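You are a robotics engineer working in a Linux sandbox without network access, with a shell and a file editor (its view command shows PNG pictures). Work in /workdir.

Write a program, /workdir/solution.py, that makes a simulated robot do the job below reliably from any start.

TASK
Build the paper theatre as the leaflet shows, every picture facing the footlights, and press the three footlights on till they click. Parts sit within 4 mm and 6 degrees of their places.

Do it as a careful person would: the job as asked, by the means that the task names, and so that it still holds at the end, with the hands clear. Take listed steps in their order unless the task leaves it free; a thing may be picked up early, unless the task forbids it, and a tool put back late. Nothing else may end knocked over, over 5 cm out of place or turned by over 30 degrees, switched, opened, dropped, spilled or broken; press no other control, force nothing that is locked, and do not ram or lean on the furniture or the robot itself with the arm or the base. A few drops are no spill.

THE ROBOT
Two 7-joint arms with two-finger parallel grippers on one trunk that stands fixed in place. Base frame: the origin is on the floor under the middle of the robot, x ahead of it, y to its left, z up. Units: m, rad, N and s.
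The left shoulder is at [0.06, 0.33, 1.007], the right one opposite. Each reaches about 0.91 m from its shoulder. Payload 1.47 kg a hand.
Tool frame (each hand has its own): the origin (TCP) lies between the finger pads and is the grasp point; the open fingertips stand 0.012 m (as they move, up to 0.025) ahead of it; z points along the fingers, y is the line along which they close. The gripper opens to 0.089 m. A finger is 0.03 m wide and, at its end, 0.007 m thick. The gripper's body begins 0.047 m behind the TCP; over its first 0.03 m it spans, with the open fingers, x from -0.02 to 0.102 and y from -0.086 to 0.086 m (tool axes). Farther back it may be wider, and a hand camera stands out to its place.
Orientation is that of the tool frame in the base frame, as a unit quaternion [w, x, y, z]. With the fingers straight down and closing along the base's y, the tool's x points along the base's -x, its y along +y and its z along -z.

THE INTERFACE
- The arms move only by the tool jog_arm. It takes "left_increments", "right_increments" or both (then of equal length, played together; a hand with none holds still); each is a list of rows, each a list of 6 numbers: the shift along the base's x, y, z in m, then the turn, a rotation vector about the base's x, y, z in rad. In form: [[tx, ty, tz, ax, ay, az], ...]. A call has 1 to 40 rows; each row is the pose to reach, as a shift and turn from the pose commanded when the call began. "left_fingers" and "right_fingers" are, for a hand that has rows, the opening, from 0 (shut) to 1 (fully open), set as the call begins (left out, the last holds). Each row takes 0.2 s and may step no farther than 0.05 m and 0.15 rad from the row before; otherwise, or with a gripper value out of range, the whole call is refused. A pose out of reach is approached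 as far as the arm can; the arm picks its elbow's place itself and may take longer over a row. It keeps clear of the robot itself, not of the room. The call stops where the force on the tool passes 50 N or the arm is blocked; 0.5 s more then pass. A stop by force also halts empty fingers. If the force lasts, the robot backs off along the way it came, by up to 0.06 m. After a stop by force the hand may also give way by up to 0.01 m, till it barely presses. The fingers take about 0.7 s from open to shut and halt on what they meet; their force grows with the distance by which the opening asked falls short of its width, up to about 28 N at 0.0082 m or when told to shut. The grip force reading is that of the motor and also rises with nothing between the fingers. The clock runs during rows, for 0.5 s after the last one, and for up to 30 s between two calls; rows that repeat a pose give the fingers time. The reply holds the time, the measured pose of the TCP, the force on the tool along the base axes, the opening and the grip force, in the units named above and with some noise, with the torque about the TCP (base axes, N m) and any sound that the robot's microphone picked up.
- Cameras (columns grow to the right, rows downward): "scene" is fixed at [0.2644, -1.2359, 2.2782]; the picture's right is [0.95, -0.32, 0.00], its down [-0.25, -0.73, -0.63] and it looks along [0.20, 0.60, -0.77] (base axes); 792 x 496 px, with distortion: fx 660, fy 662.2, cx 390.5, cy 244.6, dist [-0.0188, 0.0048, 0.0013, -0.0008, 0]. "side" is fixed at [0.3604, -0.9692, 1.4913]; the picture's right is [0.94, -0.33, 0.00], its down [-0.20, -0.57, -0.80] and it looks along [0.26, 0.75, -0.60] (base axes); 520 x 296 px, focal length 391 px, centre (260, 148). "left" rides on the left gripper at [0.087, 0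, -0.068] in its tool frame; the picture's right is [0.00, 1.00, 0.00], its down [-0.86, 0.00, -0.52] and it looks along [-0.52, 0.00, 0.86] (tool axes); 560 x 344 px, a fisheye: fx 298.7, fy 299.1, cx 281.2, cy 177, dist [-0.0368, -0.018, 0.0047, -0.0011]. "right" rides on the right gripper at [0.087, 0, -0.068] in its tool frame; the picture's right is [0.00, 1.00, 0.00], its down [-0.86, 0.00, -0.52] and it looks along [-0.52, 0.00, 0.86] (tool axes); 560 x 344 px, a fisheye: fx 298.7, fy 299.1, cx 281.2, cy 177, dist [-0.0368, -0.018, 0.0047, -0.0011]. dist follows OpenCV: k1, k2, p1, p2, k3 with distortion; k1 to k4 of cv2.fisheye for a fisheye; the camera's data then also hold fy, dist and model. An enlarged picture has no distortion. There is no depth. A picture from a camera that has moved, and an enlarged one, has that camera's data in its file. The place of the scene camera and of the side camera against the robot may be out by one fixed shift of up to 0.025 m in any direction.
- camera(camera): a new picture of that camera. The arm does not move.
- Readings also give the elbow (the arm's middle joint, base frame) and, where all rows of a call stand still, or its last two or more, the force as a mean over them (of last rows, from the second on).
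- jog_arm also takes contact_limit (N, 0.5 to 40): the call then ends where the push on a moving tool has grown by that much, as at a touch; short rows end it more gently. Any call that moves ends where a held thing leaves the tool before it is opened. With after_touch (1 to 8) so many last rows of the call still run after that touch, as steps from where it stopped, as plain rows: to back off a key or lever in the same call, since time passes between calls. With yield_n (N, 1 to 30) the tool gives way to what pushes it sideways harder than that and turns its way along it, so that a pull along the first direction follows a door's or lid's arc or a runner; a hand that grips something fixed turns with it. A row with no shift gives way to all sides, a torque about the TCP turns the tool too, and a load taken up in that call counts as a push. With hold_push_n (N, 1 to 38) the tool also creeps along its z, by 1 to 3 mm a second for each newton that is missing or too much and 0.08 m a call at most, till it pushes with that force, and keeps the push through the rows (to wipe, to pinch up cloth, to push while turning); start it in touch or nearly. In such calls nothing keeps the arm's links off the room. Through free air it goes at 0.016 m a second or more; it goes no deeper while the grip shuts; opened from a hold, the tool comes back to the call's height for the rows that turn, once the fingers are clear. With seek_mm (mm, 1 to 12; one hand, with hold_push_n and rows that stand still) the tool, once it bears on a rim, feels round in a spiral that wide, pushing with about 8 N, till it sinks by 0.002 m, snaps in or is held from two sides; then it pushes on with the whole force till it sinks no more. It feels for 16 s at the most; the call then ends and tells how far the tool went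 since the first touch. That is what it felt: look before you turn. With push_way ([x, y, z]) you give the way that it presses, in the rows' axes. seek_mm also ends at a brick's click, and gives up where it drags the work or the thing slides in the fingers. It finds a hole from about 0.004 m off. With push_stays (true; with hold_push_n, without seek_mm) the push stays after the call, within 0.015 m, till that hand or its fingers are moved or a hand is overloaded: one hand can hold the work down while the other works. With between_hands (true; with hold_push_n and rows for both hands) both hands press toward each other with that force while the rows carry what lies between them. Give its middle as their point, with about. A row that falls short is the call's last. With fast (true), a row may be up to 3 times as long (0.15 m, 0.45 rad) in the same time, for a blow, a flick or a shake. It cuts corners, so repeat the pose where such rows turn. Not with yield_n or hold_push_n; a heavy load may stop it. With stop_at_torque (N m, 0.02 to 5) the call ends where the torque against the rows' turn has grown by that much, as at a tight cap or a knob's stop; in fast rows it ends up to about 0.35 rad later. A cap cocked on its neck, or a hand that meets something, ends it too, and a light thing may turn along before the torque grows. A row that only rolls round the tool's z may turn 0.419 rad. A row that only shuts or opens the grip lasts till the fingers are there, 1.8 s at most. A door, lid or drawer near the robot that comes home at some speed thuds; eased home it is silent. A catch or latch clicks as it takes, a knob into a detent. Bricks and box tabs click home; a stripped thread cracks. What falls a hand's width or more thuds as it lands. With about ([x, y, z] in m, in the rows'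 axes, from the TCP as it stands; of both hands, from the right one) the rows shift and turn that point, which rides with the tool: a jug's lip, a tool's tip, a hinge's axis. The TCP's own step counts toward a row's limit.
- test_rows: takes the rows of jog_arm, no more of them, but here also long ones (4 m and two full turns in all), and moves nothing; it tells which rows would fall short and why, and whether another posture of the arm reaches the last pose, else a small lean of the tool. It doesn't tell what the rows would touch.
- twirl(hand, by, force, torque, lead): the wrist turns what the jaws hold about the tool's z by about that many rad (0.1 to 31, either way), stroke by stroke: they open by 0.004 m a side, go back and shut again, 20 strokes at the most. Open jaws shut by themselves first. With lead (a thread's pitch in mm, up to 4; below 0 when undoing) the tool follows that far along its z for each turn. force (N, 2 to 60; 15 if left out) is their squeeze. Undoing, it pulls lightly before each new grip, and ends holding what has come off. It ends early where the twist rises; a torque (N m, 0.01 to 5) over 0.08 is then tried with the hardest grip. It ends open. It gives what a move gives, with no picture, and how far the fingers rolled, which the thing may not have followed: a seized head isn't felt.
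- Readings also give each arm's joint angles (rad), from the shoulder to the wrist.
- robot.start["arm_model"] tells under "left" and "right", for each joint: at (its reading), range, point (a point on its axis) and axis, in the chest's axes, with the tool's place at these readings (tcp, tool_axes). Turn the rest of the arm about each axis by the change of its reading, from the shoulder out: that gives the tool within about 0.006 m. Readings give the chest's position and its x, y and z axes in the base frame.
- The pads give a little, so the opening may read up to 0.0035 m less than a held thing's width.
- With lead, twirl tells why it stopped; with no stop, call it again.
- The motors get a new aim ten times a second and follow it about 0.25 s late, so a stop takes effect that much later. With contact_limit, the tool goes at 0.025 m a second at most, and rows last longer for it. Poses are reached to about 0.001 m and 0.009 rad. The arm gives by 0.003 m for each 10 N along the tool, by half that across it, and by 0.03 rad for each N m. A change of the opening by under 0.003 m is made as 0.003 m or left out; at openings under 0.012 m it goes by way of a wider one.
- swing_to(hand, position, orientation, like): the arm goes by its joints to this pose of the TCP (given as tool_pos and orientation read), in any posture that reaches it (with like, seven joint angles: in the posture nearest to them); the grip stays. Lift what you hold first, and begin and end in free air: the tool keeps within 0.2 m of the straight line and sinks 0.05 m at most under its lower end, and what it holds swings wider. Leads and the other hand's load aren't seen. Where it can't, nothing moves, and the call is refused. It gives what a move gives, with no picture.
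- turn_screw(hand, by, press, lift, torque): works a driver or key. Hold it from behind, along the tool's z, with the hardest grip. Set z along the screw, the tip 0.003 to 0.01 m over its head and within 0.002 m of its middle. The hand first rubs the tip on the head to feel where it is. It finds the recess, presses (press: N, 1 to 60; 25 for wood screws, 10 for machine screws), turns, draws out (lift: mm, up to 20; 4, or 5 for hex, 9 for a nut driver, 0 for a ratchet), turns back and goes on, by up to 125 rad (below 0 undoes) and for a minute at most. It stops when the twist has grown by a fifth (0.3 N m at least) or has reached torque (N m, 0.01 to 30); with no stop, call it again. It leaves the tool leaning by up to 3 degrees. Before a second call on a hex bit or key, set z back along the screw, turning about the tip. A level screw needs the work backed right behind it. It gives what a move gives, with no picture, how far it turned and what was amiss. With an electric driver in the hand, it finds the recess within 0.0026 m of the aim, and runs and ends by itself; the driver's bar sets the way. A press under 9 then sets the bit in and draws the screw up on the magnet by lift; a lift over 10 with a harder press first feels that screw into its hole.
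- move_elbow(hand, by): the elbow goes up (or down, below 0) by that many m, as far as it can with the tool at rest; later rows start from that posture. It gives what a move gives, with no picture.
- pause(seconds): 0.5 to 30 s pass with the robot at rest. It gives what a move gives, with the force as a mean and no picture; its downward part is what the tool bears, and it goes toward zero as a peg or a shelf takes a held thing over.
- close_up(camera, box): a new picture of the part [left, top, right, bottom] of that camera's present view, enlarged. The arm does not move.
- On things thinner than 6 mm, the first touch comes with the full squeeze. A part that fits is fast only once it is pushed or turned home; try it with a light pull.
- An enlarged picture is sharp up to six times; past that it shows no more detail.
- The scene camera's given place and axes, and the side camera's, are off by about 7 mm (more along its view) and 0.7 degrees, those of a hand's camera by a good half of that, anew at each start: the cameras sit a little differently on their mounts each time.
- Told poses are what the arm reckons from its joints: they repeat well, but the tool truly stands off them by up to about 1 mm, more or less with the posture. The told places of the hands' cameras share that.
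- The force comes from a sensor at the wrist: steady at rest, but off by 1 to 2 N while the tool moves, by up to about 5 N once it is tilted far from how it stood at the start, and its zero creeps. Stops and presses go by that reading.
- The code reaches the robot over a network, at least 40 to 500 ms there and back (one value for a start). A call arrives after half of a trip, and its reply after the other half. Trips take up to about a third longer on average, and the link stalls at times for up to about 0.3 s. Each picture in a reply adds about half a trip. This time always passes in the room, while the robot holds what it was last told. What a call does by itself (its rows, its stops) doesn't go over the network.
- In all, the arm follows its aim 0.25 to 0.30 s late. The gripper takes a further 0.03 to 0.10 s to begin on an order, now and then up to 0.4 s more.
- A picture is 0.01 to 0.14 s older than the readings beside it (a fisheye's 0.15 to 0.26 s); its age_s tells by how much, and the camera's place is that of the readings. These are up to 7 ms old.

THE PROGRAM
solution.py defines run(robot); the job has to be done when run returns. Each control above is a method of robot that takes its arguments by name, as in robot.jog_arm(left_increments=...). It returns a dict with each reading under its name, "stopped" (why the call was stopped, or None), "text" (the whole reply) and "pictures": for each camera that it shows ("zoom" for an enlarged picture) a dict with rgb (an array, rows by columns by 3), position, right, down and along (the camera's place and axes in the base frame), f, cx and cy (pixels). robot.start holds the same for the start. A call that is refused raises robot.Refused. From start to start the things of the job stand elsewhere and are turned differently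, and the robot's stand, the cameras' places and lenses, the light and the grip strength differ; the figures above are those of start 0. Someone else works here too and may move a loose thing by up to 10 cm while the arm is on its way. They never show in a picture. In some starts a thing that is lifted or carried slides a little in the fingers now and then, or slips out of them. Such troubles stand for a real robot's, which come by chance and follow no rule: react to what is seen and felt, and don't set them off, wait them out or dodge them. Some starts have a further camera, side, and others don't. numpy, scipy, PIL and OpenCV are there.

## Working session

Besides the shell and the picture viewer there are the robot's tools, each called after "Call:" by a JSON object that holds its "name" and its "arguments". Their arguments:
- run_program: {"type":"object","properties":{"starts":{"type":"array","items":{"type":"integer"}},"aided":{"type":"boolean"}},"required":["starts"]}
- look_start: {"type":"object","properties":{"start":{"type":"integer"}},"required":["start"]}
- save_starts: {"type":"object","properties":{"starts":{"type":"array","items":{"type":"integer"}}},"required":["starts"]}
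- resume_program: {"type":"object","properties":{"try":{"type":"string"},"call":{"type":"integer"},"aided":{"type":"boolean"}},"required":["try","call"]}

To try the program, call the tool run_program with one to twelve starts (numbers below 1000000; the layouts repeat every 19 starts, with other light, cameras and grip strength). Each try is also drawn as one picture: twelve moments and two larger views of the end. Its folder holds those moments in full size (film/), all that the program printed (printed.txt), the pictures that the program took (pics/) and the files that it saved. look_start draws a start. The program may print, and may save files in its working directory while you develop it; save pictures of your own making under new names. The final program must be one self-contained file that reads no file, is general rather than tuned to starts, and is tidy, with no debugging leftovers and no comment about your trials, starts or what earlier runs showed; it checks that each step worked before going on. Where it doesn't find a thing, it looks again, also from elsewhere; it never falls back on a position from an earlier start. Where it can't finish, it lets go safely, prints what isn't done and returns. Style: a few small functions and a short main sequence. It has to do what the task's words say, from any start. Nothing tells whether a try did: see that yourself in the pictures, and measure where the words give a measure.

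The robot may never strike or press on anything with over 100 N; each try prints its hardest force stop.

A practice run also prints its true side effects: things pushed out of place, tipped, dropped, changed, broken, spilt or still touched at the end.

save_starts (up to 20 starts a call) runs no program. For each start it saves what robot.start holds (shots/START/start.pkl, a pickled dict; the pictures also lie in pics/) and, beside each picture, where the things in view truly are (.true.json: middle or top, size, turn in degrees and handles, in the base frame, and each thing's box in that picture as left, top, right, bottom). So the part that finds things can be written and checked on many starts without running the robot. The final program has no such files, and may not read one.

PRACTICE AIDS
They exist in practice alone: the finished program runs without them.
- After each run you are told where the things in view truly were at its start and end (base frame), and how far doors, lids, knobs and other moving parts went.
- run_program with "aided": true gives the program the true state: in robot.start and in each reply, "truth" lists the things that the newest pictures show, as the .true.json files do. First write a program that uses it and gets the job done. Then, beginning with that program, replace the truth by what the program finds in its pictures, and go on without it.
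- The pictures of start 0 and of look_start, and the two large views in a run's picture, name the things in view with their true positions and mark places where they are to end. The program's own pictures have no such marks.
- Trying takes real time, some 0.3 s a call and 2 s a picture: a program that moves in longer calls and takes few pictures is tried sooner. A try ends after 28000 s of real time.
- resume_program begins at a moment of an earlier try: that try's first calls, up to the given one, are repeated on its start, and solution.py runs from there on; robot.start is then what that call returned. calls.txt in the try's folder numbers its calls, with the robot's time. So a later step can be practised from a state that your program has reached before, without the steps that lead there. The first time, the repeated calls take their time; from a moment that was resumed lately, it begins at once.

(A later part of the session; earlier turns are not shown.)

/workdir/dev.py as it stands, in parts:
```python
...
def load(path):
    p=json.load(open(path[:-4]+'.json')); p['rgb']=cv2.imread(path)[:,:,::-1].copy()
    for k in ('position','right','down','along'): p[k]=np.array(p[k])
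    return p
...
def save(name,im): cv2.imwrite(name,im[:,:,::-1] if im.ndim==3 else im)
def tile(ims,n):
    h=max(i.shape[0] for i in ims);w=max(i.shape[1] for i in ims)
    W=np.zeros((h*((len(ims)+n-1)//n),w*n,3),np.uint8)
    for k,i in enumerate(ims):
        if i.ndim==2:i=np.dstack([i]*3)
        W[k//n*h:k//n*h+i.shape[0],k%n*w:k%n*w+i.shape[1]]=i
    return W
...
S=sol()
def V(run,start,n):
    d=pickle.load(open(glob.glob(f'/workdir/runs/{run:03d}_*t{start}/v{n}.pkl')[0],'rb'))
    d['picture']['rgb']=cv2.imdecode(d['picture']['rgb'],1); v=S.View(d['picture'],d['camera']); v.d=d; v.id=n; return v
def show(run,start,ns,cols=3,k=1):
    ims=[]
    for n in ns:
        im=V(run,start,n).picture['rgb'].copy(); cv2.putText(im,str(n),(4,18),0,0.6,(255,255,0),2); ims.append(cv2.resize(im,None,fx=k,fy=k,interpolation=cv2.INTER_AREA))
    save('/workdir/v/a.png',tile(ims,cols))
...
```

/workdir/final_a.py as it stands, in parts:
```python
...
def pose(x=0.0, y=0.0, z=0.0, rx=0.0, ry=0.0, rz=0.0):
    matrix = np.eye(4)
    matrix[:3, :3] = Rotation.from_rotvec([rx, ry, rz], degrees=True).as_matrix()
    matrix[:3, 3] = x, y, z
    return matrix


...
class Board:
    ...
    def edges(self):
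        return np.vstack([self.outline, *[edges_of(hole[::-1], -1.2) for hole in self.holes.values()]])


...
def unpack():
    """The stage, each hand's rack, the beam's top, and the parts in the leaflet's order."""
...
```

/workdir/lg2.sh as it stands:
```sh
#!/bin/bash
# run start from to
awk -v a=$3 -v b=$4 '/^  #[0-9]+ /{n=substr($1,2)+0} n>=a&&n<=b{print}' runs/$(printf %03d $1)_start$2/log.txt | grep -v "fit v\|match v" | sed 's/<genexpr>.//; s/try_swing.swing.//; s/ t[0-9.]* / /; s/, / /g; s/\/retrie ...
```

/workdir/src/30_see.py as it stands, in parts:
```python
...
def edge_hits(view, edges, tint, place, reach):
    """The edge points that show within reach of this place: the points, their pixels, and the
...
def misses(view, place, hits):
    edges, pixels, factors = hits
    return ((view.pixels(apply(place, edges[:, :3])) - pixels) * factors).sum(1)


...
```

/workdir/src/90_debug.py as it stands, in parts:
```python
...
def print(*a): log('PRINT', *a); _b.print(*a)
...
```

```bash
cd /workdir && ./lg2.sh 62 247 446 600 | cut -c1-200; ls runs/062_start247 | grep -v pkl
```

```text
  #446 l leave/put n5 at [549.4 -144.7 979.2] e [0.2 -0.0 -0.6 0.0 0.0 0.0] F [-0.8 1.3 1.0] gap 8.1 0.1 
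  #447 l leave/put n11 at [583.8 24.4 982.8] e [0.2 -0.2 -0.2 -0.1 -0.0 -0.1] F [-1.0 1.6 1.2] gap 8.1 0.0 
  #448 l aim/see_portal/straighten/put n5 at [548.2 -119.2 1059.8] e [-0.4 -0.6 -0.2 0.1 0.2 0.2] F [-1.2 1.2 0.7] gap 88.4 0.0 
  #450 view 96 l see_portal/straighten/put (560 560)
PORTAL [-0.61 0.66 0.0 0.0 0.0 -0.13]
  #451 view 97 r front_view/check_seated/put (560 560)
SEATED crest 0.79 [0.5 0.0 1.0 0.0 -0.4 0.0]
===== left footlight 451
  #452 r hands_up/pick_light n9 at [415.1 -256.7 1101.2] e [-0.3 -0.4 0.0 0.1 -0.0 0.0] F [0.4 0.9 0.4] gap 0.0 22.7 
  #453 l hands_up/pick_light n3 at [548.2 -118.1 1100.9] e [-0.5 0.3 -0.3 0.1 -0.1 0.0] F [-1.5 1.1 0.7] gap 88.4 0.1 
  #454 swing r park/hands_up/pick_light 
  #455 swing l park/hands_up/pick_light 
  #456 r pick_light n17 at [537.7 -398.0 990.9] e [-0.3 -0.1 0.1 -0.4 0.1 0.1] F [0.9 0.8 0.5] gap 0.0 22.5 
  #457 r pick_light n5 at [537.9 -398.6 833.8] e [-0.1 -0.7 -0.3 0.0 -0.1 0.0] F [1.3 0.6 0.8] gap 60.1 0.1 
  #458 view 98 r see_brass/pick_light (560 560)
LIGHT 0.92 [0.0 -0.75 0.0]
  #459 r fingers/grasp/pick_light n2 at [537.9 -398.6 833.9] e [-0.1 -0.5 -0.1 0.0 -0.1 0.0] F [1.4 0.7 0.8] gap 34.1 0.1 
  #460 r grasp/pick_light n2 at [536.7 -398.4 816.8] e [-0.6 -0.4 -0.6 0.0 -0.1 0.0] F [1.1 0.7 0.5] gap 34.1 0.1 
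  #461 r grasp/pick_light n2 at [537.5 -398.0 789.1] e [0.2 0.0 0.0 0.0 -0.1 0.0] F [1.2 0.9 0.9] gap 34.1 0.1 
GRIP left footlight [-0.02 0.27 0.05 0.1 0.03 0.03]
  #462 r fingers/shut/grasp/pick_light n2 at [537.5 -397.9 789.2] e [0.1 0.1 0.1 0.0 -0.1 0.0] F [1.2 0.9 0.9] gap 14.8 28.0 
  #463 r put_light n32 at [493.8 -102.9 812.9] e [0.1 0.2 -0.0 -0.2 0.2 -0.0] F [1.3 0.3 0.9] gap 14.8 27.6 
  #465 view 99 r see_brass/put_light (560 560)
LIGHT 0.87 [-0.5 0.2 0.0]
  #466 view 100 r see_brass/put_light (560 560)
LIGHT 0.87 [-0.0 -0.3 0.0]
  #467 r press/put_light n12 at [507.5 -102.4 807.4] e [-0.2 0.1 -0.0 -0.1 0.2 0.1] F [0.6 0.5 1.4] gap 14.8 28.2 
OVER [-0.06 -0.3 7.64]
  #469 r press/put_light n18 at [507.3 -102.4 800.3] e [-0.4 0.1 1.4 0.2 -0.1 -0.2] F [-1.9 0.5 3.8] gap 14.8 28.2 
     TEXT heard: snap
PUSHED [-0.16 -0.37 0.38] True
  #470 r fingers/leave_light/put_light n2 at [507.3 -102.4 800.3] e [-0.3 0.1 1.0 0.1 -0.1 -0.2] F [0.7 0.5 0.8] gap 22.9 0.1 
  #471 r leave_light/put_light n5 at [505.9 -103.1 824.7] e [0.5 -0.6 -1.2 0.2 -0.1 -0.2] F [1.0 0.3 1.1] gap 23.1 0.0 
  #472 view 101 r see_brass/put_light (560 560)
LIGHT 0.95 [-0.15 -0.15 0.0]
  #473 r put_light n9 at [506.9 -338.2 829.8] e [0.4 -0.2 -0.1 0.2 -0.1 -0.2] F [0.7 0.5 1.3] gap 23.1 0.1 
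===== middle footlight 473
  #474 r pick_light n5 at [546.9 -452.5 834.3] e [0.2 -0.3 0.2 -0.3 -0.1 -0.1] F [1.0 0.3 0.9] gap 60.1 0.1 
  #475 view 102 r see_brass/pick_light (560 560)
LIGHT 0.93 [-0.6 -0.45 0.0]
  #476 r fingers/grasp/pick_light n2 at [546.9 -452.2 834.1] e [0.2 0.1 -0.0 -0.2 -0.1 -0.1] F [1.0 0.3 1.0] gap 34.1 0.0 
  #477 r grasp/pick_light n2 at [545.9 -451.6 816.7] e [-0.2 0.1 -0.7 -0.3 -0.0 -0.1] F [1.0 0.6 0.6] gap 34.1 0.0 
  #478 r grasp/pick_light n2 at [546.2 -451.4 789.0] e [0.1 0.3 -0.1 -0.2 -0.1 -0.1] F [1.1 0.6 0.9] gap 34.1 0.1 
GRIP middle footlight [-0.19 0.15 -0.05 0.09 -0.18 -0.07]
  #479 r fingers/shut/grasp/pick_light n2 at [546.2 -451.5 788.9] e [0.0 0.1 -0.1 0.3 -0.2 -0.1] F [1.1 0.5 0.6] gap 14.8 27.6 
  #480 r put_light n28 at [493.8 -158.4 812.3] e [-0.1 -0.4 -0.3 0.2 0.1 0.2] F [1.3 0.3 0.8] gap 14.8 27.4 
  #482 view 103 r see_brass/put_light (560 560)
LIGHT 0.84 [-0.6 -0.0 0.0]
  #483 view 104 r see_brass/put_light (560 560)
LIGHT 0.86 [-0.3 0.0 -0.0]
  #484 r press/put_light n12 at [507.0 -157.5 807.0] e [-0.4 0.1 -0.1 -0.1 0.1 0.1] F [0.7 0.6 1.0] gap 14.8 28.3 
OVER [0.13 -0.42 7.45]
  #486 r press/put_light n18 at [507.2 -157.4 799.3] e [-0.2 0.2 0.7 -0.1 -0.0 0.0] F [1.4 1.0 4.2] gap 14.8 28.1 
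     TEXT heard: snap
PUSHED [-0.18 -0.17 -0.33] True
  #487 r fingers/leave_light/put_light n2 at [507.6 -157.5 798.7] e [0.3 0.0 -0.1 -0.1 -0.0 0.1] F [1.2 0.4 1.4] gap 22.9 0.1 
  #488 r leave_light/put_light n5 at [505.1 -157.7 825.1] e [-0.3 -0.4 -0.5 -0.1 -0.0 0.0] F [1.2 0.6 1.1] gap 23.1 0.0 
  #489 view 105 r see_brass/put_light (560 560)
LIGHT 0.95 [0.0 -0.15 0.0]
  #490 r put_light n9 at [506.8 -338.0 829.3] e [0.4 -0.1 -0.3 -0.2 -0.0 -0.0] F [1.0 0.4 1.3] gap 22.9 0.0 
===== right footlight 490
  #491 r pick_light n9 at [555.4 -507.0 834.3] e [0.1 -0.5 0.2 -0.1 0.1 0.2] F [1.1 1.3 1.2] gap 60.1 0.0 
  #492 view 106 r see_brass/pick_light (560 560)
LIGHT 0.95 [-0.3 -0.3 0.0]
  #493 r fingers/grasp/pick_light n2 at [555.2 -506.8 834.3] e [-0.2 -0.1 0.2 0.1 0.1 0.2] F [1.0 1.2 1.2] gap 34.1 0.1 
  #494 r grasp/pick_light n2 at [555.1 -505.5 817.3] e [0.1 0.8 -0.1 0.1 0.3 -0.3] F [1.0 0.7 1.4] gap 34.1 0.1 
  #495 r grasp/pick_light n2 at [555.1 -505.8 788.6] e [0.1 0.5 -0.5 0.0 0.3 -0.2] F [1.0 0.5 1.1] gap 34.1 0.1 
GRIP right footlight [-0.46 0.06 -0.51 -0.25 0.06 -0.23]
  #496 r fingers/shut/grasp/pick_light n2 at [555.1 -505.8 788.8] e [0.1 0.3 -0.1 -0.0 0.2 -0.3] F [0.9 0.6 1.0] gap 14.8 28.1 
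  #497 r put_light n28 at [494.7 -212.7 812.9] e [0.4 0.0 0.4 0.3 -0.2 0.1] F [1.0 0.5 0.8] gap 14.8 27.8 
  #499 view 107 r see_brass/put_light (560 560)
LIGHT 0.83 [-0.3 0.3 0.0]
  #500 view 108 r see_brass/put_light (560 560)
LIGHT 0.86 [-0.3 -0.15 0.0]
  #501 r press/put_light n12 at [508.2 -212.9 807.3] e [-0.0 -0.3 0.3 -0.2 -0.2 -0.0] F [1.0 0.4 1.3] gap 14.8 27.9 
OVER [0.33 -0.04 7.79]
  #503 r press/put_light n18 at [507.5 -212.3 798.7] e [-0.7 0.3 0.2 -0.0 0.4 0.1] F [-1.8 0.9 1.9] gap 14.8 27.9 
     TEXT heard: snap
PUSHED [-0.34 -0.95 -0.91] True
  #504 r fingers/leave_light/put_light n2 at [508.5 -212.5 798.8] e [0.5 0.0 0.2 -0.0 0.3 0.0] F [0.7 0.4 0.8] gap 23.1 0.0 
  #505 r leave_light/put_light n5 at [505.8 -212.5 825.2] e [-0.3 -0.2 -0.3 -0.1 -0.1 0.0] F [0.9 0.3 1.3] gap 23.1 0.1 
  #506 view 109 r see_brass/put_light (560 560)
LIGHT 0.95 [-0.45 -0.9 0.0]
  #507 r put_light n5 at [506.0 -337.8 829.5] e [-0.5 -0.2 -0.0 -0.0 -0.1 0.1] F [0.9 0.5 0.8] gap 23.1 0.0 
  #508 r hands_up n17 at [506.1 -338.1 1101.1] e [0.1 -0.3 -0.1 0.0 0.0 0.0] F [1.1 0.4 0.7] gap 23.1 0.0 
  #509 swing r park/hands_up 
  #510 swing l park/hands_up 
  #511 l aim/see_portal/straighten n17 at [549.4 -119.0 1059.3] e [0.3 -0.4 -0.7 0.1 0.1 -0.1] F [0.1 1.1 1.0] gap 88.4 0.0 
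  #513 view 110 l see_portal/straighten (560 560)
PORTAL [-0.65 -3.57 0.0 0.0 0.0 -0.06]
NOTE straighten [-0.65 -3.57 0.0 0.0 0.0 -0.06]
  #514 l straighten n3 at [549.2 -145.0 1011.0] e [0.3 0.2 -0.5 -0.3 0.1 -0.0] F [-0.7 1.3 0.7] gap 88.4 0.0 
  #515 l fingers/grasp/straighten n2 at [549.1 -145.0 1011.5] e [0.1 0.1 0.2 -0.3 0.0 0.0] F [-0.8 1.2 0.9] gap 22.4 0.0 
  #516 l grasp/straighten n2 at [548.5 -145.3 981.3] e [-0.4 -0.1 -0.2 0.2 -0.1 0.1] F [-0.7 1.2 1.0] gap 22.4 0.1 
  #517 l grasp/straighten n2 at [548.8 -145.2 951.2] e [-0.1 -0.0 -0.3 0.2 -0.1 -0.0] F [-0.7 1.2 0.9] gap 22.4 0.0 
GRIP crest [-0.08 -0.05 -0.29 0.11 0.16 -0.02]
  #518 l fingers/shut/grasp/straighten n2 at [548.8 -145.2 951.6] e [-0.1 -0.0 0.2 0.1 -0.1 0.1] F [-0.9 1.0 1.1] gap 2.9 25.2 
  #519 l straighten n3 at [552.5 -146.0 951.7] e [0.1 -0.2 0.1 0.1 -0.1 0.0] F [-0.6 1.1 0.7] gap 2.9 25.6 
  #520 l fingers/leave/straighten n2 at [552.5 -146.0 951.7] e [0.0 -0.1 0.1 0.0 -0.1 -0.1] F [-0.9 1.0 0.7] gap 8.1 0.0 
  #521 l leave/straighten n5 at [552.7 -145.9 979.9] e [0.3 0.1 0.2 0.1 -0.1 0.1] F [-0.5 1.3 0.7] gap 8.1 0.0 
  #522 l leave/straighten n11 at [587.3 24.5 982.8] e [-0.3 0.2 0.2 -0.1 0.1 0.0] F [-0.8 1.4 0.9] gap 8.1 0.1 
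  #523 l aim/see_portal/straighten n5 at [552.6 -119.5 1060.4] e [0.1 -0.7 0.4 -0.2 0.3 -0.0] F [-0.8 1.3 0.7] gap 88.9 0.0 
  #525 view 111 l see_portal/straighten (560 560)
PORTAL [-0.27 4.51 0.0 0.0 0.0 -0.15]
NOTE straighten [-0.27 4.51 0.0 0.0 0.0 -0.15]
  #526 l straighten n3 at [556.1 -145.6 1010.8] e [0.1 -0.1 -0.7 -0.1 -0.1 -0.3] F [-0.6 1.2 1.0] gap 88.9 0.0 
  #527 l fingers/grasp/straighten n2 at [556.1 -145.5 1011.1] e [0.1 0.0 -0.2 -0.1 -0.1 -0.2] F [-0.7 1.1 1.0] gap 22.4 0.0 
  #528 l grasp/straighten n2 at [556.1 -145.8 981.3] e [0.1 -0.3 -0.2 -0.1 0.0 0.2] F [-0.8 1.3 1.0] gap 22.4 0.1 
  #529 l grasp/straighten n2 at [555.8 -145.7 951.9] e [-0.2 -0.2 0.4 -0.2 -0.1 0.2] F [-0.5 1.5 0.8] gap 22.4 0.0 
GRIP crest [0.29 -0.12 0.48 0.07 -0.16 0.21]
  #530 l fingers/shut/grasp/straighten n2 at [555.9 -145.7 952.0] e [-0.0 -0.1 0.4 -0.1 -0.1 0.1] F [-0.3 1.5 1.0] gap 3.1 25.2 
  #531 l straighten n5 at [551.2 -145.5 952.2] e [0.4 0.5 0.2 0.0 -0.1 0.1] F [-0.5 1.3 1.0] gap 3.1 25.1 
  #532 l settle/straighten n2 at [551.3 -145.5 952.2] e [0.6 0.0 -0.0 0.0 -0.1 0.1] F [-0.6 1.2 1.0] gap 3.1 25.0 
  #533 l settle/straighten n2 at [551.3 -145.5 952.2] e [0.6 0.0 -0.0 0.0 -0.1 0.1] F [-0.3 1.4 1.2] gap 3.1 25.2 
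  #534 l settle/straighten n2 at [550.0 -145.3 952.1] e [-0.7 0.2 -0.1 0.0 -0.1 0.1] F [-0.6 1.3 0.8] gap 3.1 25.5 
  #535 l settle/straighten n2 at [550.1 -145.4 952.1] e [-0.6 -0.1 -0.0 0.0 -0.1 0.1] F [-0.7 1.3 0.8] gap 2.9 25.3 
  #536 l settle/straighten n2 at [551.1 -145.4 952.0] e [0.4 -0.0 -0.1 0.0 -0.1 0.1] F [-0.3 1.3 0.8] gap 2.9 25.4 
  #537 l fingers/leave/straighten n2 at [551.0 -145.4 952.0] e [0.1 -0.0 -0.1 0.0 -0.1 0.0] F [-0.5 1.2 0.7] gap 8.1 0.0 
  #538 l leave/straighten n5 at [551.1 -145.5 980.2] e [0.1 -0.1 0.2 -0.0 -0.0 0.0] F [-0.5 1.2 0.6] gap 8.1 0.2 
  #539 l leave/straighten n11 at [586.5 24.0 982.9] e [-0.0 -0.2 -0.1 -0.1 0.3 -0.1] F [-0.4 1.4 0.6] gap 8.1 0.0 
  #540 l aim/see_portal/straighten n5 at [551.4 -119.1 1060.1] e [-0.1 -0.3 0.1 0.1 0.1 -0.1] F [-0.8 1.2 0.8] gap 88.9 0.1 
  #542 view 112 l see_portal/straighten (560 560)
PORTAL [-0.29 3.82 0.0 0.0 0.0 -0.12]
NOTE straighten [-0.29 3.82 0.0 0.0 0.0 -0.12]
  #543 l straighten n3 at [555.8 -145.6 1010.6] e [-0.2 -0.1 -0.9 0.0 0.0 0.0] F [-0.2 1.0 1.2] gap 88.9 0.2 
  #544 l fingers/grasp/straighten n2 at [555.9 -145.5 1011.1] e [-0.0 0.1 -0.1 0.0 -0.1 0.0] F [-0.2 1.2 0.8] gap 21.6 0.0 
  #545 l grasp/straighten n2 at [555.8 -145.0 981.3] e [-0.2 0.5 -0.2 0.0 0.0 0.0] F [-0.7 1.1 0.5] gap 21.6 0.0 
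  #546 l grasp/straighten n2 at [555.7 -146.0 951.1] e [-0.3 -0.5 -0.4 0.0 0.0 0.0] F [-0.4 1.2 0.8] gap 21.6 0.0 
GRIP crest [0.47 -0.3 -0.36 -0.04 0.0 0.01]
  #547 l fingers/shut/grasp/straighten n2 at [555.7 -146.0 951.3] e [-0.2 -0.3 -0.1 0.0 -0.1 0.0] F [-0.6 1.0 1.1] gap 2.9 25.1 
  #548 l straighten n5 at [550.9 -146.5 952.0] e [0.1 -0.2 0.7 0.0 -0.1 -0.1] F [-0.3 1.3 0.7] gap 2.9 24.7 
  #549 l fingers/leave/straighten n2 at [551.0 -146.5 951.9] e [0.2 -0.1 0.4 0.0 -0.1 -0.0] F [-0.5 1.2 0.7] gap 8.1 0.0 
  #550 l leave/straighten n5 at [550.9 -146.6 980.0] e [-0.0 -0.1 0.1 -0.0 0.0 0.0] F [-0.4 1.3 1.0] gap 8.1 0.0 
  #551 l leave/straighten n11 at [587.3 24.5 982.1] e [0.2 0.6 -0.2 0.0 -0.1 -0.1] F [-0.5 1.5 0.6] gap 8.1 0.0 
  #552 l aim/see_portal/straighten n5 at [552.2 -119.5 1060.0] e [0.0 -0.6 0.0 0.3 0.1 -0.1] F [-0.3 1.0 0.4] gap 88.9 0.0 
  #554 view 113 l see_portal/straighten (560 560)
PORTAL [-0.06 4.24 0.0 0.0 0.0 -0.11]
NOTE straighten [-0.06 4.24 0.0 0.0 0.0 -0.11]
  #555 l straighten n3 at [555.8 -145.3 1011.6] e [-0.1 0.2 0.1 0.0 0.2 -0.2] F [-0.3 1.0 0.1] gap 88.9 0.1 
  #556 l fingers/grasp/straighten n2 at [555.9 -145.1 1012.0] e [0.0 0.4 0.5 0.2 -0.0 -0.1] F [-0.7 1.1 0.2] gap 21.6 0.1 
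  #557 l grasp/straighten n2 at [556.0 -145.8 980.8] e [0.1 -0.3 -0.7 -0.2 0.1 0.2] F [-0.3 1.2 0.4] gap 21.6 0.0 
  #558 l grasp/straighten n2 at [556.1 -145.6 951.3] e [0.2 -0.1 -0.2 -0.1 0.0 0.3] F [-0.5 1.0 0.4] gap 21.3 0.1 
GRIP crest [0.14 0.2 -0.14 -0.03 -0.1 0.27]
  #559 l fingers/shut/grasp/straighten n2 at [556.1 -145.6 951.8] e [0.1 -0.1 0.4 -0.2 0.0 0.2] F [-0.8 1.2 0.8] gap 2.9 25.0 
  #560 l straighten n5 at [551.2 -145.4 951.7] e [-0.1 0.3 -0.1 0.2 0.0 0.1] F [-0.7 1.3 0.3] gap 2.9 25.2 
  #561 l fingers/leave/straighten n2 at [551.3 -145.4 951.8] e [0.1 0.2 0.0 0.1 0.0 0.1] F [-0.4 1.2 0.6] gap 8.1 0.0 
  #562 l leave/straighten n5 at [551.8 -145.3 979.6] e [0.5 0.2 -0.2 -0.2 -0.0 -0.1] F [-0.4 1.4 0.4] gap 8.1 0.1 
  #563 l leave/straighten n11 at [586.8 24.9 982.7] e [-0.3 0.4 -0.1 -0.0 0.0 0.2] F [-0.4 1.2 0.6] gap 8.1 0.1 
PRINT Gave up: the pillars lean. Not put in: none.
  #564 l hands_up/let_go n9 at [586.4 24.4 1101.4] e [-0.4 -0.5 0.2 0.2 -0.0 -0.1] F [-0.5 1.4 0.5] gap 8.1 0.1 
  #565 swing r park/hands_up/let_go 
  #566 swing l park/hands_up/let_go 
real 1142 cpu 35
calls.txt
film
film.png
log.txt
pics
printed.txt
solution.py
```

```bash
cd /workdir && cat src/20_art.py | sed -n 95,250p; cat dev.py
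```

```text
class Board:
    """A block with slots; its frame lies in the middle of its top."""

    def __init__(self, name, colour, size, slots, full=False, tint=(1, -0.5, 0), ground="table"):
        self.name, self.size, self.slots = name, np.array(size), slots
        self.tint = tint  # the mix of red, green and blue in which its top stands out
        self.corners = np.c_[rectangle(0, 0, *size), np.zeros(4)]
        self.holes = {slot: rectangle(*slot, 90.8 if slot in LONG_SLOTS else 24.8, 3.4)
                      for slot in slots if not full}
        border = 44 if ground == "table" else 16
        shapes = [(ground, rectangle(0, 0, *self.size + border)), (colour, rectangle(0, 0, *size))]
        self.sprite = Sprite(shapes + [("slot", hole) for hole in self.holes.values()], 3, pose())
        self.outline = edges_of(self.corners[:, :2], 0)
        if full:  # the tall cards hide its back
            self.sprite.mask &= self.sprite.grid()[..., 1] < 70
            self.outline = self.outline[self.outline[:, 1] < 110]
        self.place = None

    def edges(self):
        return np.vstack([self.outline, *[edges_of(hole[::-1], -1.2) for hole in self.holes.values()]])


class Part:
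    """A piece to be put in. It stands at its spot on a board: first its rack, at last the stage."""
    board = spot = home = holder = None
    tried = ()  # the grips by which it was taken up after it had been lost

    @property
    def place(self):
        return self.board.place @ self.spot

    def lay(self, place):
        """Note that it is at this place, and in no hand."""
        self.spot, self.holder = inv(self.board.place) @ place, None

    def well_held(self):
        """Whether it is in its own hand, by about its own grip."""
        return self.holder.name == self.hand and max(apart(self.holder.grip, self.grip)) < 8

    def is_solid(self, width):
        """Whether it bears a hard grip where it is this wide: on its faces, not from edge to edge."""
        return width < self.width + 5


class Card(Part):
    """A cut-out; its frame lies where its tab begins."""
    width, depth, tab = 3, 14, 12  # its thickness, how far it goes in, and half its tab's length
    period = 0  # the length after which its print repeats
    sure = 0.56  # the score at which a search for it ends
    sway = pose()  # how far leaning pillars have taken its seat out of place

    def __init__(self, name, hand, slot, fingertip, lean, pitch=0.0):
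        self.name, self.hand, self.slot = name, hand, slot
        self.sprite = sprite = Sprite(self.shapes(), 0.5, pose(y=-self.width / 2, rx=90))
        self.height, self.tip = sprite.high[1], fingertip[1]
        self.grip = pose(fingertip[0], 0, self.tip, ry=lean) @ from_above(hand)
        self.tilt = pose(z=-2, rx=pitch) @ pose(z=2)  # how it is held as it goes in
        self.drop = max(0, 12 - 23 / max(pitch, 1))  # how far a pitched card slides by itself
        inside = sprite.grid()[::8, ::8][sprite.mask[::8, ::8]]
        front = np.vstack([inside, apply(sprite.plane, edges_of(self.shapes()[1][1], 0, 2)[:, :3]),
                           apply(sprite.plane, edges_of(self.shapes()[0][1], 0, 2)[:, :3])])
        self.points, self.middle = np.vstack([front, front * (1, -1, 1)]), inside.mean(0) * (1, 0, 1)

    def shapes(self):
        text = f"card {self.tab - 2},-14 {self.tab},-12 {self.tab},0 *;" + PICTURES[self.name.split()[-1]]
        return shapes_of(text, self.name.startswith("right"))

    def sides(self):
        """The shapes that each side shows, and its plane."""
        blank = [("card", points * (-1, 1)) for _, points in self.shapes()]
        return [(self.shapes(), self.sprite.plane), (blank, pose(rz=180) @ self.sprite.plane)]


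class Backdrop(Card):
    tab, sure = 45, 0.42


class Beam(Card):
    """The beam is carried like a card; its frame lies in its underside."""
    width, depth, period, sure, spot = 16, 9, 22.6, 0.32, pose(0, 35)

    def shapes(self):
        x = np.linspace(-113, 113, 161)
        swags = np.c_[x, 15.3 - 9.9 * np.abs(np.sin(np.pi * x / self.period))]
        dots = "".join(f"; card {self.period * (k + 0.5)},13.5 1.5,1.5" for k in range(-5, 5))
        bands = "red 114,0 114,20 *; gold 113,1.4 113,2.9 *; gold 113,17.1 113,18.6 *"
        return shapes_of(bands + dots) + [("gold", np.vstack([swags + (0, 0.6), swags[::-1] - (0, 0.6)]))]

    def sides(self):
        top = shapes_of("red 114,-8 114,8 *") + [("slot", rectangle(0, 0, 24.8, 3.4))]
        bottom = top[:1] + [("slot", rectangle(x, 0, 16, 4)) for x in (-94, 94)]
        return [(self.shapes(), self.sprite.plane), (top, pose(z=20)), (bottom, pose(rx=180)),
                (self.shapes()[:1], pose(rz=180) @ self.sprite.plane)]


def from_above(hand):
    """The tool with its shut fingertips at the origin, closing along y, its camera inward."""
    return pose(z=FINGERTIP) @ (pose(rx=180) if hand == "left" else pose(ry=180))


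class Footlight(Part):
    """It is held by the fingers' lower corners, from the front, so that the hand stays clear of the
    beam and its camera looks straight down on it."""
    hand, width, height, tip = "right", 15, 21, 8.7
    grip = pose(z=tip, rz=-90) @ pose(ry=52) @ pose(-10.5, 0, -4) @ from_above(hand)
    sprite = Sprite(shapes_of(PICTURES["footlight"]), 0.15, pose(z=10), weights=(0, 1, 0))
    pin = Sprite(shapes_of(PICTURES["pin"]), 0.1, pose(z=3), weights=(0, 1, 0))
    points, middle = box((-7, 0, 7), (-7, 0, 7), (3, 10, 19)), (0, 0, 10)

    def __init__(self, name, x):
        self.name, self.slot = name, (x, -68)
        self.spot = self.home = pose(x, -88)


def unpack():
    """The stage, each hand's rack, the beam's top, and the parts in the leaflet's order."""
    stage = Board("stage", "beech", (230, 164), [
        (0, 68), (-60, 42), (-5, 42), (60, 42), (-72, 16), (26, 16), (72, 16), (-60, -10),
        (-14, -10), (60, -10), (-94, -36), (-38, -36), (30, -36), (94, -36)])
    racks = {
        "left": Board("dark rack", "walnut", (250, 240), [
            (0, 95), (-75, 35), (-5, 35), (75, 35), (-75, -30), (0, -30), (75, -30), (-75, -85),
            (30, -85)], full=True, tint=(1, -1.3, 0)),
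        "right": Board("pale rack", "birch", (250, 240), [
            (-65, 95), (10, 95), (80, 95), (-70, -30), (0, -30), (70, -30)], full=True)}
    # Each grip leans so that the hand passes the card's neighbours in the rack and on the stage.
    parts = [Backdrop("backdrop", "left", (0, 68), (0, 108), -40, pitch=-0.7),
             Card("cottage", "right", (-5, 42), (4, 41), 0, pitch=15),
             Card("left pine", "left", (-60, 42), (0, 90), -20),
             Card("right pine", "right", (60, 42), (0, 90), -15),
             Card("deer", "left", (26, 16), (-10, 50), -20, pitch=4.5),
             Card("right oak", "left", (72, 16), (0, 98), -42),
             Card("left oak", "right", (-72, 16), (0, 96), 0),
             Card("fox", "left", (-14, -10), (4, 29), -10),
             Card("left fern", "left", (-60, -10), (-8, 22), -47, pitch=3),
             Card("right fern", "right", (60, -10), (8, 22), 45, pitch=3),
             Card("toadstool", "right", (-38, -36), (0, 20), 15),
             Card("hare", "left", (30, -36), (-1, 26), -22),
             Card("left pillar", "left", (-94, -36), (3, 108), -20),
             Card("right pillar", "right", (94, -36), (-3, 108), 0),
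             Beam("beam", "right", (0, -36, 123), (0, 5), 0),
             Card("crest", "left", (0, -36, 143), (0, 17), -30),
             Footlight("left footlight", -55),
             Footlight("middle footlight", 0),
             Footlight("right footlight", 55)]
    beam = Board("beam", "red", (228, 16), [(0, 0)], tint=(1, -1.3, 0), ground="birch")
    for part in parts:
        part.board = racks[part.hand]
    return stage, racks, beam, parts


import numpy as np, cv2, json, pickle
def proj(p,P):
    P=np.asarray(P,float); d=P-np.array(p['position']); x,y,z=d@np.array(p['right']),d@np.array(p['down']),d@np.array(p['along'])
    fy=p.get('fy',p['f']); m=p.get('model')
    if m=='fisheye':
        r=np.hypot(x,y)+1e-12; th=np.arctan2(r,z); k=p['dist']
        t=th*(1+k[0]*th**2+k[1]*th**4+k[2]*th**6+k[3]*th**8); a,b=t*x/r,t*y/r
    else:
        a,b=x/z,y/z
        if m=='radial':
            k=p['dist']; r2=a*a+b*b; s=1+k[0]*r2+k[1]*r2**2+k[4]*r2**3
            a,b=a*s+2*k[2]*a*b+k[3]*(r2+2*a*a), b*s+k[2]*(r2+2*b*b)+2*k[3]*a*b
    return np.stack([p['cx']+p['f']*a,p['cy']+fy*b],-1)
def load(path):
    p=json.load(open(path[:-4]+'.json')); p['rgb']=cv2.imread(path)[:,:,::-1].copy()
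    for k in ('position','right','down','along'): p[k]=np.array(p[k])
    return p
def ortho(p,O,ex,ey,w,h,res):
    u,v=np.meshgrid(np.arange(w),np.arange(h))
    P=np.array(O)+res*(u[...,None]*np.array(ex)+v[...,None]*np.array(ey))
    q=proj(p,P).astype(np.float32)
    return cv2.remap(p['rgb'],q[...,0],q[...,1],cv2.INTER_CUBIC)
def save(name,im): cv2.imwrite(name,im[:,:,::-1] if im.ndim==3 else im)
def tile(ims,n):
    h=max(i.shape[0] for i in ims);w=max(i.shape[1] for i in ims)
    W=np.zeros((h*((len(ims)+n-1)//n),w*n,3),np.uint8)
    for k,i in enumerate(ims):
        if i.ndim==2:i=np.dstack([i]*3)
        W[k//n*h:k//n*h+i.shape[0],k%n*w:k%n*w+i.shape[1]]=i
    return W
def pk(run,name):
    import glob
    return pickle.load(open(glob.glob(f'/workdir/runs/{run:03d}_*/{name}.pkl')[0],'rb'))
import glob, types
def sol():
    m=types.ModuleType('sol'); import sys; sys.modules['sol']=m
    exec(''.join(open(f).read() for f in sorted(glob.glob('/workdir/src/[1-8][0-9]_*.py'))),m.__dict__); return m
S=sol()
def V(run,start,n):
    d=pickle.load(open(glob.glob(f'/workdir/runs/{run:03d}_*t{start}/v{n}.pkl')[0],'rb'))
    d['picture']['rgb']=cv2.imdecode(d['picture']['rgb'],1); v=S.View(d['picture'],d['camera']); v.d=d; v.id=n; return v
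def show(run,start,ns,cols=3,k=1):
    ims=[]
    for n in ns:
        im=V(run,start,n).picture['rgb'].copy(); cv2.putText(im,str(n),(4,18),0,0.6,(255,255,0),2); ims.append(cv2.resize(im,None,fx=k,fy=k,interpolation=cv2.INTER_AREA))
    save('/workdir/v/a.png',tile(ims,cols))
r6=lambda m:None if m is None else np.round(S.six(m),2).tolist()
def rect(v,place,xs,ys,k,gain=2,tick=10):
    x,y=np.meshgrid(np.arange(xs[0],xs[1],1/k),np.arange(ys[1],ys[0],-1/k))
    im=np.nan_to_num(v.colours(S.apply(place,np.dstack([x,y,0*x]))))
    im=np.clip(im*gain,0,255).astype(np.uint8).copy()
    for a in range(int(np.ceil(xs[0]/tick))*tick,xs[1],tick):
        X=int((a-xs[0])*k); cv2.line(im,(X,0),(X,8),(0,255,255)); cv2.putText(im,str(a),(X-10,20),0,0.4,(0,255,255))
    for a in range(int(np.ceil(ys[0]/5))*5,ys[1],5):
        Y=int((ys[1]-a)*k); cv2.line(im,(0,Y),(8,Y),(0,255,255)); cv2.putText(im,str(a),(10,Y+4),0,0.4,(0,255,255))
    return im
def drops(run):
    out=[]
    for f in sorted(glob.glob(f'/workdir/runs/{run:03d}_*/drop*.pkl'),key=lambda f:(int(f.split('start')[1].split('/')[0]),int(f.split('drop')[1][:-4]))):
        d=pickle.load(open(f,'rb')); d['start']=int(f.split('start')[1].split('/')[0]); d['run']=run; out.append(d)
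    return out
```

```bash
cd /workdir && cat src/30_see.py; grep -n "fit v9[0-9] \|fit v11[0-9] " runs/062_start247/log.txt | cut -c1-200; python3 -c "
from dev import *
show(62,247,[96,110],2,1.4)"
```

```text
# ------------------------------------------------------------------------------------------ seeing

CAMERA = pose(87, 0, -68, ry=-31.15) @ pose(rz=90)  # a hand's camera in its tool frame, as told
FINGER_SIDE = pose(x=15, ry=90)  # the plane of the fingers' sides that face the camera
FINGER_EDGES = np.array(  # their outer edges and ends in that plane, when they are wide open
    [row for s in (-1, 1) for k in np.linspace(0, 1, 6)
     for row in ((-8 * k, 51.9 * s, 0, 0, -s, 0), (-10.9, (47.5 + 2.5 * k) * s, 0, 1, 0, 0))])


class View:
    """A picture and the pose of the camera that took it."""

    def __init__(self, picture, camera):
        self.picture, self.camera = picture, camera
        self.rgb = cv2.GaussianBlur(picture["rgb"].astype(np.float32), (0, 0), 0.7)

    def pixels(self, points):
        lens = self.picture
        local = apply(inv(self.camera), points)
        across, depth = local[..., :2], local[..., 2:]
        scale = 1 / np.maximum(depth, 1)
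        if lens.get("model") == "fisheye":
            radius = norm(across, axis=-1, keepdims=True) + 1e-9
            angle = np.arctan2(radius, depth)
            scale = angle * np.polyval([*lens["dist"][::-1], 1], angle ** 2) / radius
        focal = lens["f"], lens.get("fy", lens["f"])
        return across * scale * focal + (lens["cx"] - 0.5, lens["cy"] - 0.5)

    def colours(self, points):
        """The colours seen at a grid of points; NaN where they lie outside the picture."""
        pixels = self.pixels(points).astype(np.float32)
        return cv2.remap(self.rgb, pixels, None, cv2.INTER_LINEAR, borderValue=(np.nan,) * 3)


def features(rgb):
    """What pictures are compared by: red against the table's green, yellow against blue, light."""
    red, green, blue = np.log(np.moveaxis(rgb, -1, 0) + 20)
    return np.dstack([0.5 * np.tanh((red - green + 0.05) / 0.15), green - blue, (red + green) / 2])


def match(view, sprite, places, span, mask=True):
    """The best score and place of a sprite, shifted in its plane by up to span from the places."""
    margin = int(span / sprite.cell)
    grid, mask = sprite.grid(margin), (sprite.mask & mask).astype(np.uint8)
    sought, best = features(sprite.rgb) * sprite.weights, (-1.0, places[0])
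    for place in places:
        seen = view.colours(apply(place, grid))
        seen[np.isnan(seen).any(2)] = COLOURS["grey"]
        scores = cv2.matchTemplate(features(seen) * sprite.weights, sought, cv2.TM_CCOEFF_NORMED, mask=mask)
        _, score, _, at = cv2.minMaxLoc(np.where(np.abs(scores) < 1, scores, 0))
        if score > best[0]:
            shift = sprite.plane[:3, :2] @ (np.subtract(at, margin) * sprite.cell)
            best = score, place @ pose(*shift)
    return best


def locate(view, sprite, place, span, roll, mask=True):
    """The score and place of an upright sprite within a shift of span and that roll of the place."""
    for step, span in ((roll / 4, span), (roll / 20, 2)):
        score, place = match(view, sprite, [place @ pose(ry=step * k) for k in range(-4, 5)], span, mask)
    return score, place


def edge_hits(view, edges, tint, place, reach):
    """The edge points that show within reach of this place: the points, their pixels, and the
    factors that turn a miss in pixels into mm across the edge."""
    points, inward = edges[:, :3], edges[:, 3:]
    along = np.cross(inward, (0, 0, 1))
    offsets = np.arange(-reach - 0.6, reach + 0.61, 0.15)
    lines = points[:, None] + offsets[:, None] * inward[:, None]
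    seen = np.mean([view.colours(apply(place, lines + k * along[:, None])) for k in (-1, 0, 1)], 0)
    shade = seen @ tint
    rise = np.nan_to_num(shade[:, 8:] - shade[:, :-8])
    peak, rows = rise[:, 1:-1].argmax(1) + 1, np.arange(len(edges))
    before, top, after = (rise[rows, peak + k] for k in (-1, 0, 1))
    sharp = (top > before) & (top > after) & (top > 1.5 + 0.1 * np.abs(shade[rows, peak + 8]))
    offset = offsets[peak + 4] + 0.075 * (before - after) / np.minimum(before - 2 * top + after, -1e-6)
    found = (points + offset[:, None] * inward)[sharp]
    pixels = view.pixels(apply(place, found))
    normal = (view.pixels(apply(place, found + along[sharp])) - pixels)[:, ::-1] * (1, -1)
    per_mm = ((view.pixels(apply(place, found + inward[sharp])) - pixels) * normal).sum(1)
    return edges[sharp], pixels, normal / per_mm[:, None]


def misses(view, place, hits):
    edges, pixels, factors = hits
    return ((view.pixels(apply(place, edges[:, :3])) - pixels) * factors).sum(1)


def fit(view, board, place, free=(0, 1, 5)):
    """The board's place refined on its edges, or None if they are not near there. free names those
    of the six numbers of a pose that may change."""
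    basis = np.eye(6)[list(free)]
    for reach in (12, 5, 2, 1):
        hits = edge_hits(view, board.edges(), board.tint, place, reach)
        if len(hits[0]) < 25:
            return None
        step = least_squares(lambda x: misses(view, place @ pose(*x @ basis), hits),
                             np.zeros(len(free)), loss="cauchy", f_scale=reach / 6)
        place = place @ pose(*step.x @ basis)
    enough = np.abs(hits[0][np.abs(step.fun) < 0.8, 3:5]).sum(0) >= board.size[::-1] / 10
    return place if enough.all() else None


def solve_mount(sightings):
    """A camera's pose on its mount and the stage's place, from pairs of a view and the place that
    the stage seemed to have in it. The open fingers, seen in each view, steady the result."""
    guess = pose(*sightings[0][1][:3, 3], rz=yaw(sightings[0][1]))
    spread, fingers = (0.4, 0.4, 0.4, 0.1, 0.1, 0.03), []

    def finger_place(view, x):
        return view.camera @ inv(CAMERA @ pose(*x[:6])) @ FINGER_SIDE

    def stage_misses(x):
        mount, place = pose(*x[:6]), guess @ pose(*x[6:9], rz=x[9])
        return np.array([six(inv(place) @ view.camera @ mount @ inv(view.camera) @ seen)
                         for view, seen in sightings])

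    def all_misses(x):
        return np.concatenate([*stage_misses(x) / spread,
                               *[0.75 * misses(view, finger_place(view, x), hits) for view, hits in fingers]])

    x = least_squares(all_misses, np.zeros(10)).x
    for reach in (3, 1.5):
        fingers = [(view, edge_hits(view, FINGER_EDGES, (-1, -1, -1), finger_place(view, x), reach))
                   for view, _ in sightings]
        x = least_squares(all_misses, x, loss="soft_l1").x
    log('AGREE', np.abs(stage_misses(x)).max(0).round(2))
    if np.abs(stage_misses(x)).max() > 3:
        raise Trouble("the views of the stage disagree")
    return pose(*x[:6]), guess @ pose(*x[6:9], rz=x[9])


622:   fit v90 stage from [585.62, -157.87, 770.15, 0.0, 0.0, -89.74] moved [-0.78, 0.06, 0.0, 0.0, 0.0, 0.04]
623:   fit v90 beam from [549.68, -157.29, 913.15, 0.0, 0.0, -89.7] moved [-0.07, 0.54, 0.0, 0.0, 0.0, -0.19]
626:   fit v91 stage from [585.68, -157.1, 770.15, 0.0, 0.0, -89.7] moved [0.2, -1.32, 0.13, 0.0, 0.0, -0.01]
632:   fit v92 stage from [585.68, -157.1, 770.15, 0.0, 0.0, -89.7] moved [0.59, -1.04, 0.0, 0.0, 0.0, 0.01]
633:   fit v92 beam from [548.64, -157.89, 913.15, 0.0, 0.0, -89.69] moved [-0.46, 0.76, 0.0, 0.0, 0.0, -0.24]
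637:   fit v93 dark rack from [680.42, 132.86, 759.65, 0.0, 0.0, -89.84] moved [-0.24, -0.18, 0.0, 0.0, 0.0, 0.05]
648:   fit v94 stage from [584.64, -157.7, 770.15, 0.0, 0.0, -89.69] moved [-0.17, -7.88, 0.0, 0.0, 0.0, -0.21]
651:   fit v95 stage from [584.64, -157.7, 770.15, 0.0, 0.0, -89.69] moved [-0.41, 0.64, 0.77, 0.0, 0.0, -0.03]
661:   fit v96 stage from [584.64, -157.7, 770.15, 0.0, 0.0, -89.69] moved [-0.02, 0.43, 0.0, 0.0, 0.0, 0.0]
662:   fit v96 beam from [549.07, -157.87, 913.15, 0.0, 0.0, -89.68] moved [-0.61, 0.66, 0.0, 0.0, 0.0, -0.13]
665:   fit v97 stage from [585.07, -157.67, 770.15, 0.0, 0.0, -89.68] moved [-0.5, 0.13, 0.89, 0.0, 0.0, -0.03]
761:   fit v110 stage from [585.07, -157.67, 770.15, 0.0, 0.0, -89.68] moved [0.28, 3.47, 0.0, 0.0, 0.0, -0.04]
762:   fit v110 beam from [552.54, -158.11, 913.15, 0.0, 0.0, -89.72] moved [-0.65, -3.57, 0.0, 0.0, 0.0, -0.06]
777:   fit v111 stage from [588.54, -157.93, 770.15, 0.0, 0.0, -89.72] moved [-0.02, -1.01, 0.0, 0.0, 0.0, 0.03]
778:   fit v111 beam from [551.53, -158.11, 913.15, 0.0, 0.0, -89.7] moved [-0.27, 4.51, 0.0, 0.0, 0.0, -0.15]
798:   fit v112 stage from [587.53, -157.92, 770.15, 0.0, 0.0, -89.7] moved [0.05, 0.66, 0.0, 0.0, 0.0, -0.03]
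799:   fit v112 beam from [552.19, -158.13, 913.15, 0.0, 0.0, -89.73] moved [-0.29, 3.82, 0.0, 0.0, 0.0, -0.12]
814:   fit v113 stage from [588.19, -157.97, 770.15, 0.0, 0.0, -89.73] moved [-0.22, -0.45, 0.0, 0.0, 0.0, -0.02]
815:   fit v113 beam from [551.73, -157.91, 913.15, 0.0, 0.0, -89.75] moved [-0.06, 4.24, 0.0, 0.0, 0.0, -0.11]
```

View /workdir/v/a.png

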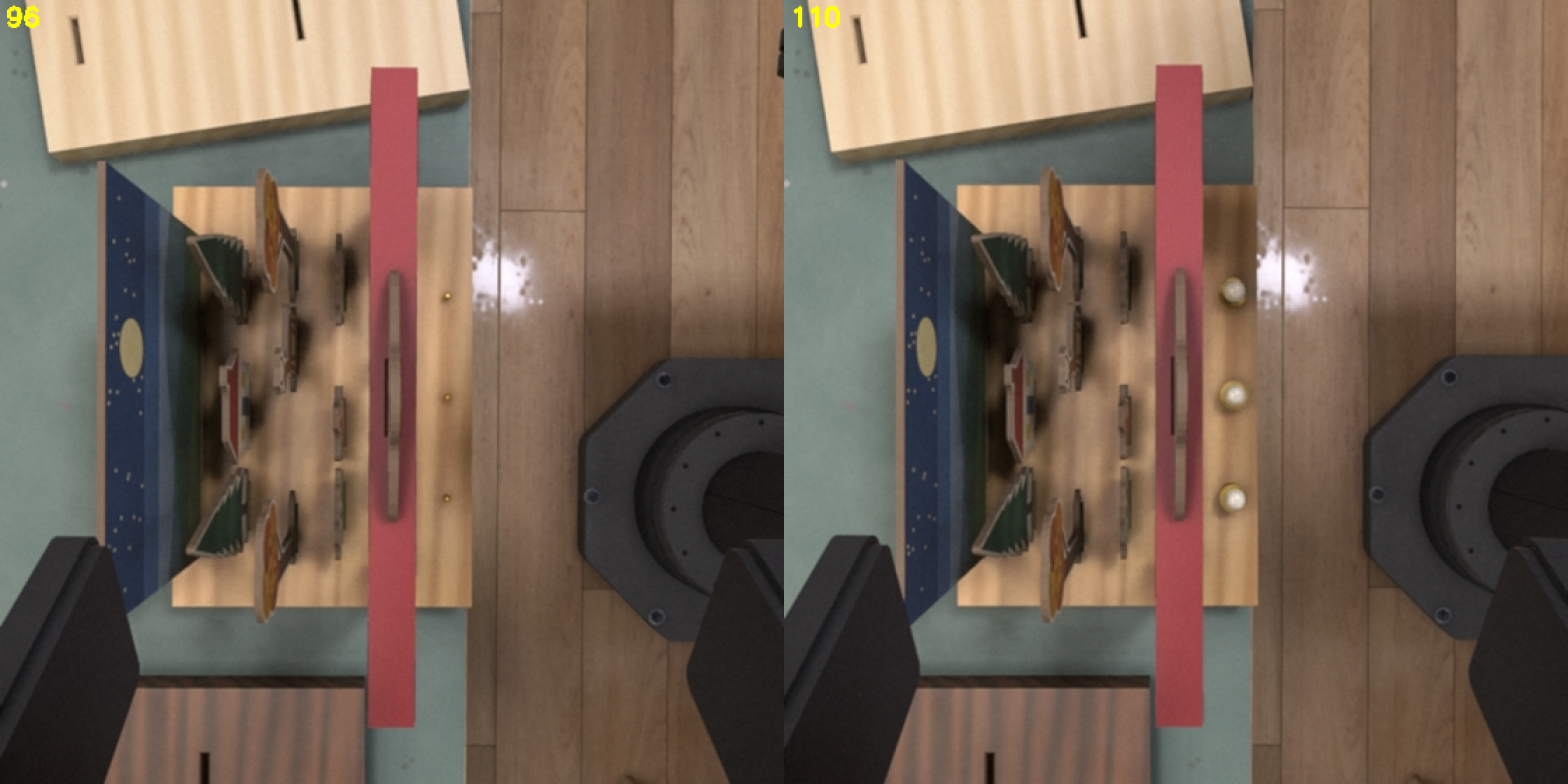

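```bash
cd /workdir && cat > q5.py <<'E'
from dev import *
st,racks,beam,parts=S.unpack(); st.holes={}
v=V(62,247,110); place=S.pose(585.07,-157.67,770.15,rz=-89.68)
ims=[]
for reach in (12,3):
    e,px,f=h=S.edge_hits(v,st.edges(),st.tint,place,reach)
    im=cv2.resize(v.picture['rgb'],None,fx=1.4,fy=1.4)
    for p in px: cv2.circle(im,tuple(((p+.5)*1.4).astype(int).tolist()),1,(0,255,255),-1)
    ims.append(im)
    m=S.misses(v,place,h)
    print(reach,'front',np.round(m[e[:,4]>.5],1),'back',np.round(m[e[:,4]<-.5],1))
save('v/a.png',tile(ims,2))
E
python3 q5.py; python3 - <<'E'
import json,glob
for s in range(19):
    f=glob.glob(f'/workdir/shots/{s}/pics/*scene*.true.json')[0]; t=json.load(open(f))
    t=t if isinstance(t,list) else t.get('things',t)
    print(s,[(x['name'],x.get('middle',x.get('top')),x.get('size'),x.get('turn')) for x in t if 'table' in x['name'] or 'rack' in x['name']] if s<2 else '')
E
```

```text
12 front [ 0.5  0.5  0.5  0.5  0.6  0.5  0.5  0.6  0.5  0.6  0.7  0.5  0.5  0.5
 -6.8 -7.6  0.5  0.4  0.4  0.5  0.4  0.4  0.5 -6.6 -6.2 -8.1] back [ -0.6  -0.6  -0.6  -1.3  -5.3  -9.8  -8.3  -9.9 -11.4   3.3   3.4   3.4
   3.3   3.3   3.4   3.4   3.4   3.4   3.6   3.5   3.4   3.6   3.3   3.3
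   3.5   3.6   3.6   3.5   3.4   3.4   3.5   3.4   3.5   3.6   3.6   3.5
   3.6   3.5   3.5   3.5   3.6   3.5   3.5   3.5   3.7   3.5   3.5 -10.9
  -8.8  -8.6  -9.5  -5.   -0.9  -0.4  -0.5  -0.4]
3 front [0.5 0.5 0.5 0.5 0.6 0.5 0.5 0.6 0.5 0.6 0.7 0.5 0.5 0.5 0.5 0.5 0.5 0.4
 0.4 0.5 0.4 0.4 0.5] back [-0.6 -0.6 -0.6 -1.3 -0.9 -0.4 -0.5 -0.4]
0 []
1 []
2 
3 
4 
5 
6 
7 
8 
9 
10 
11 
12 
13 
14 
15 
16 
17 
18 
```

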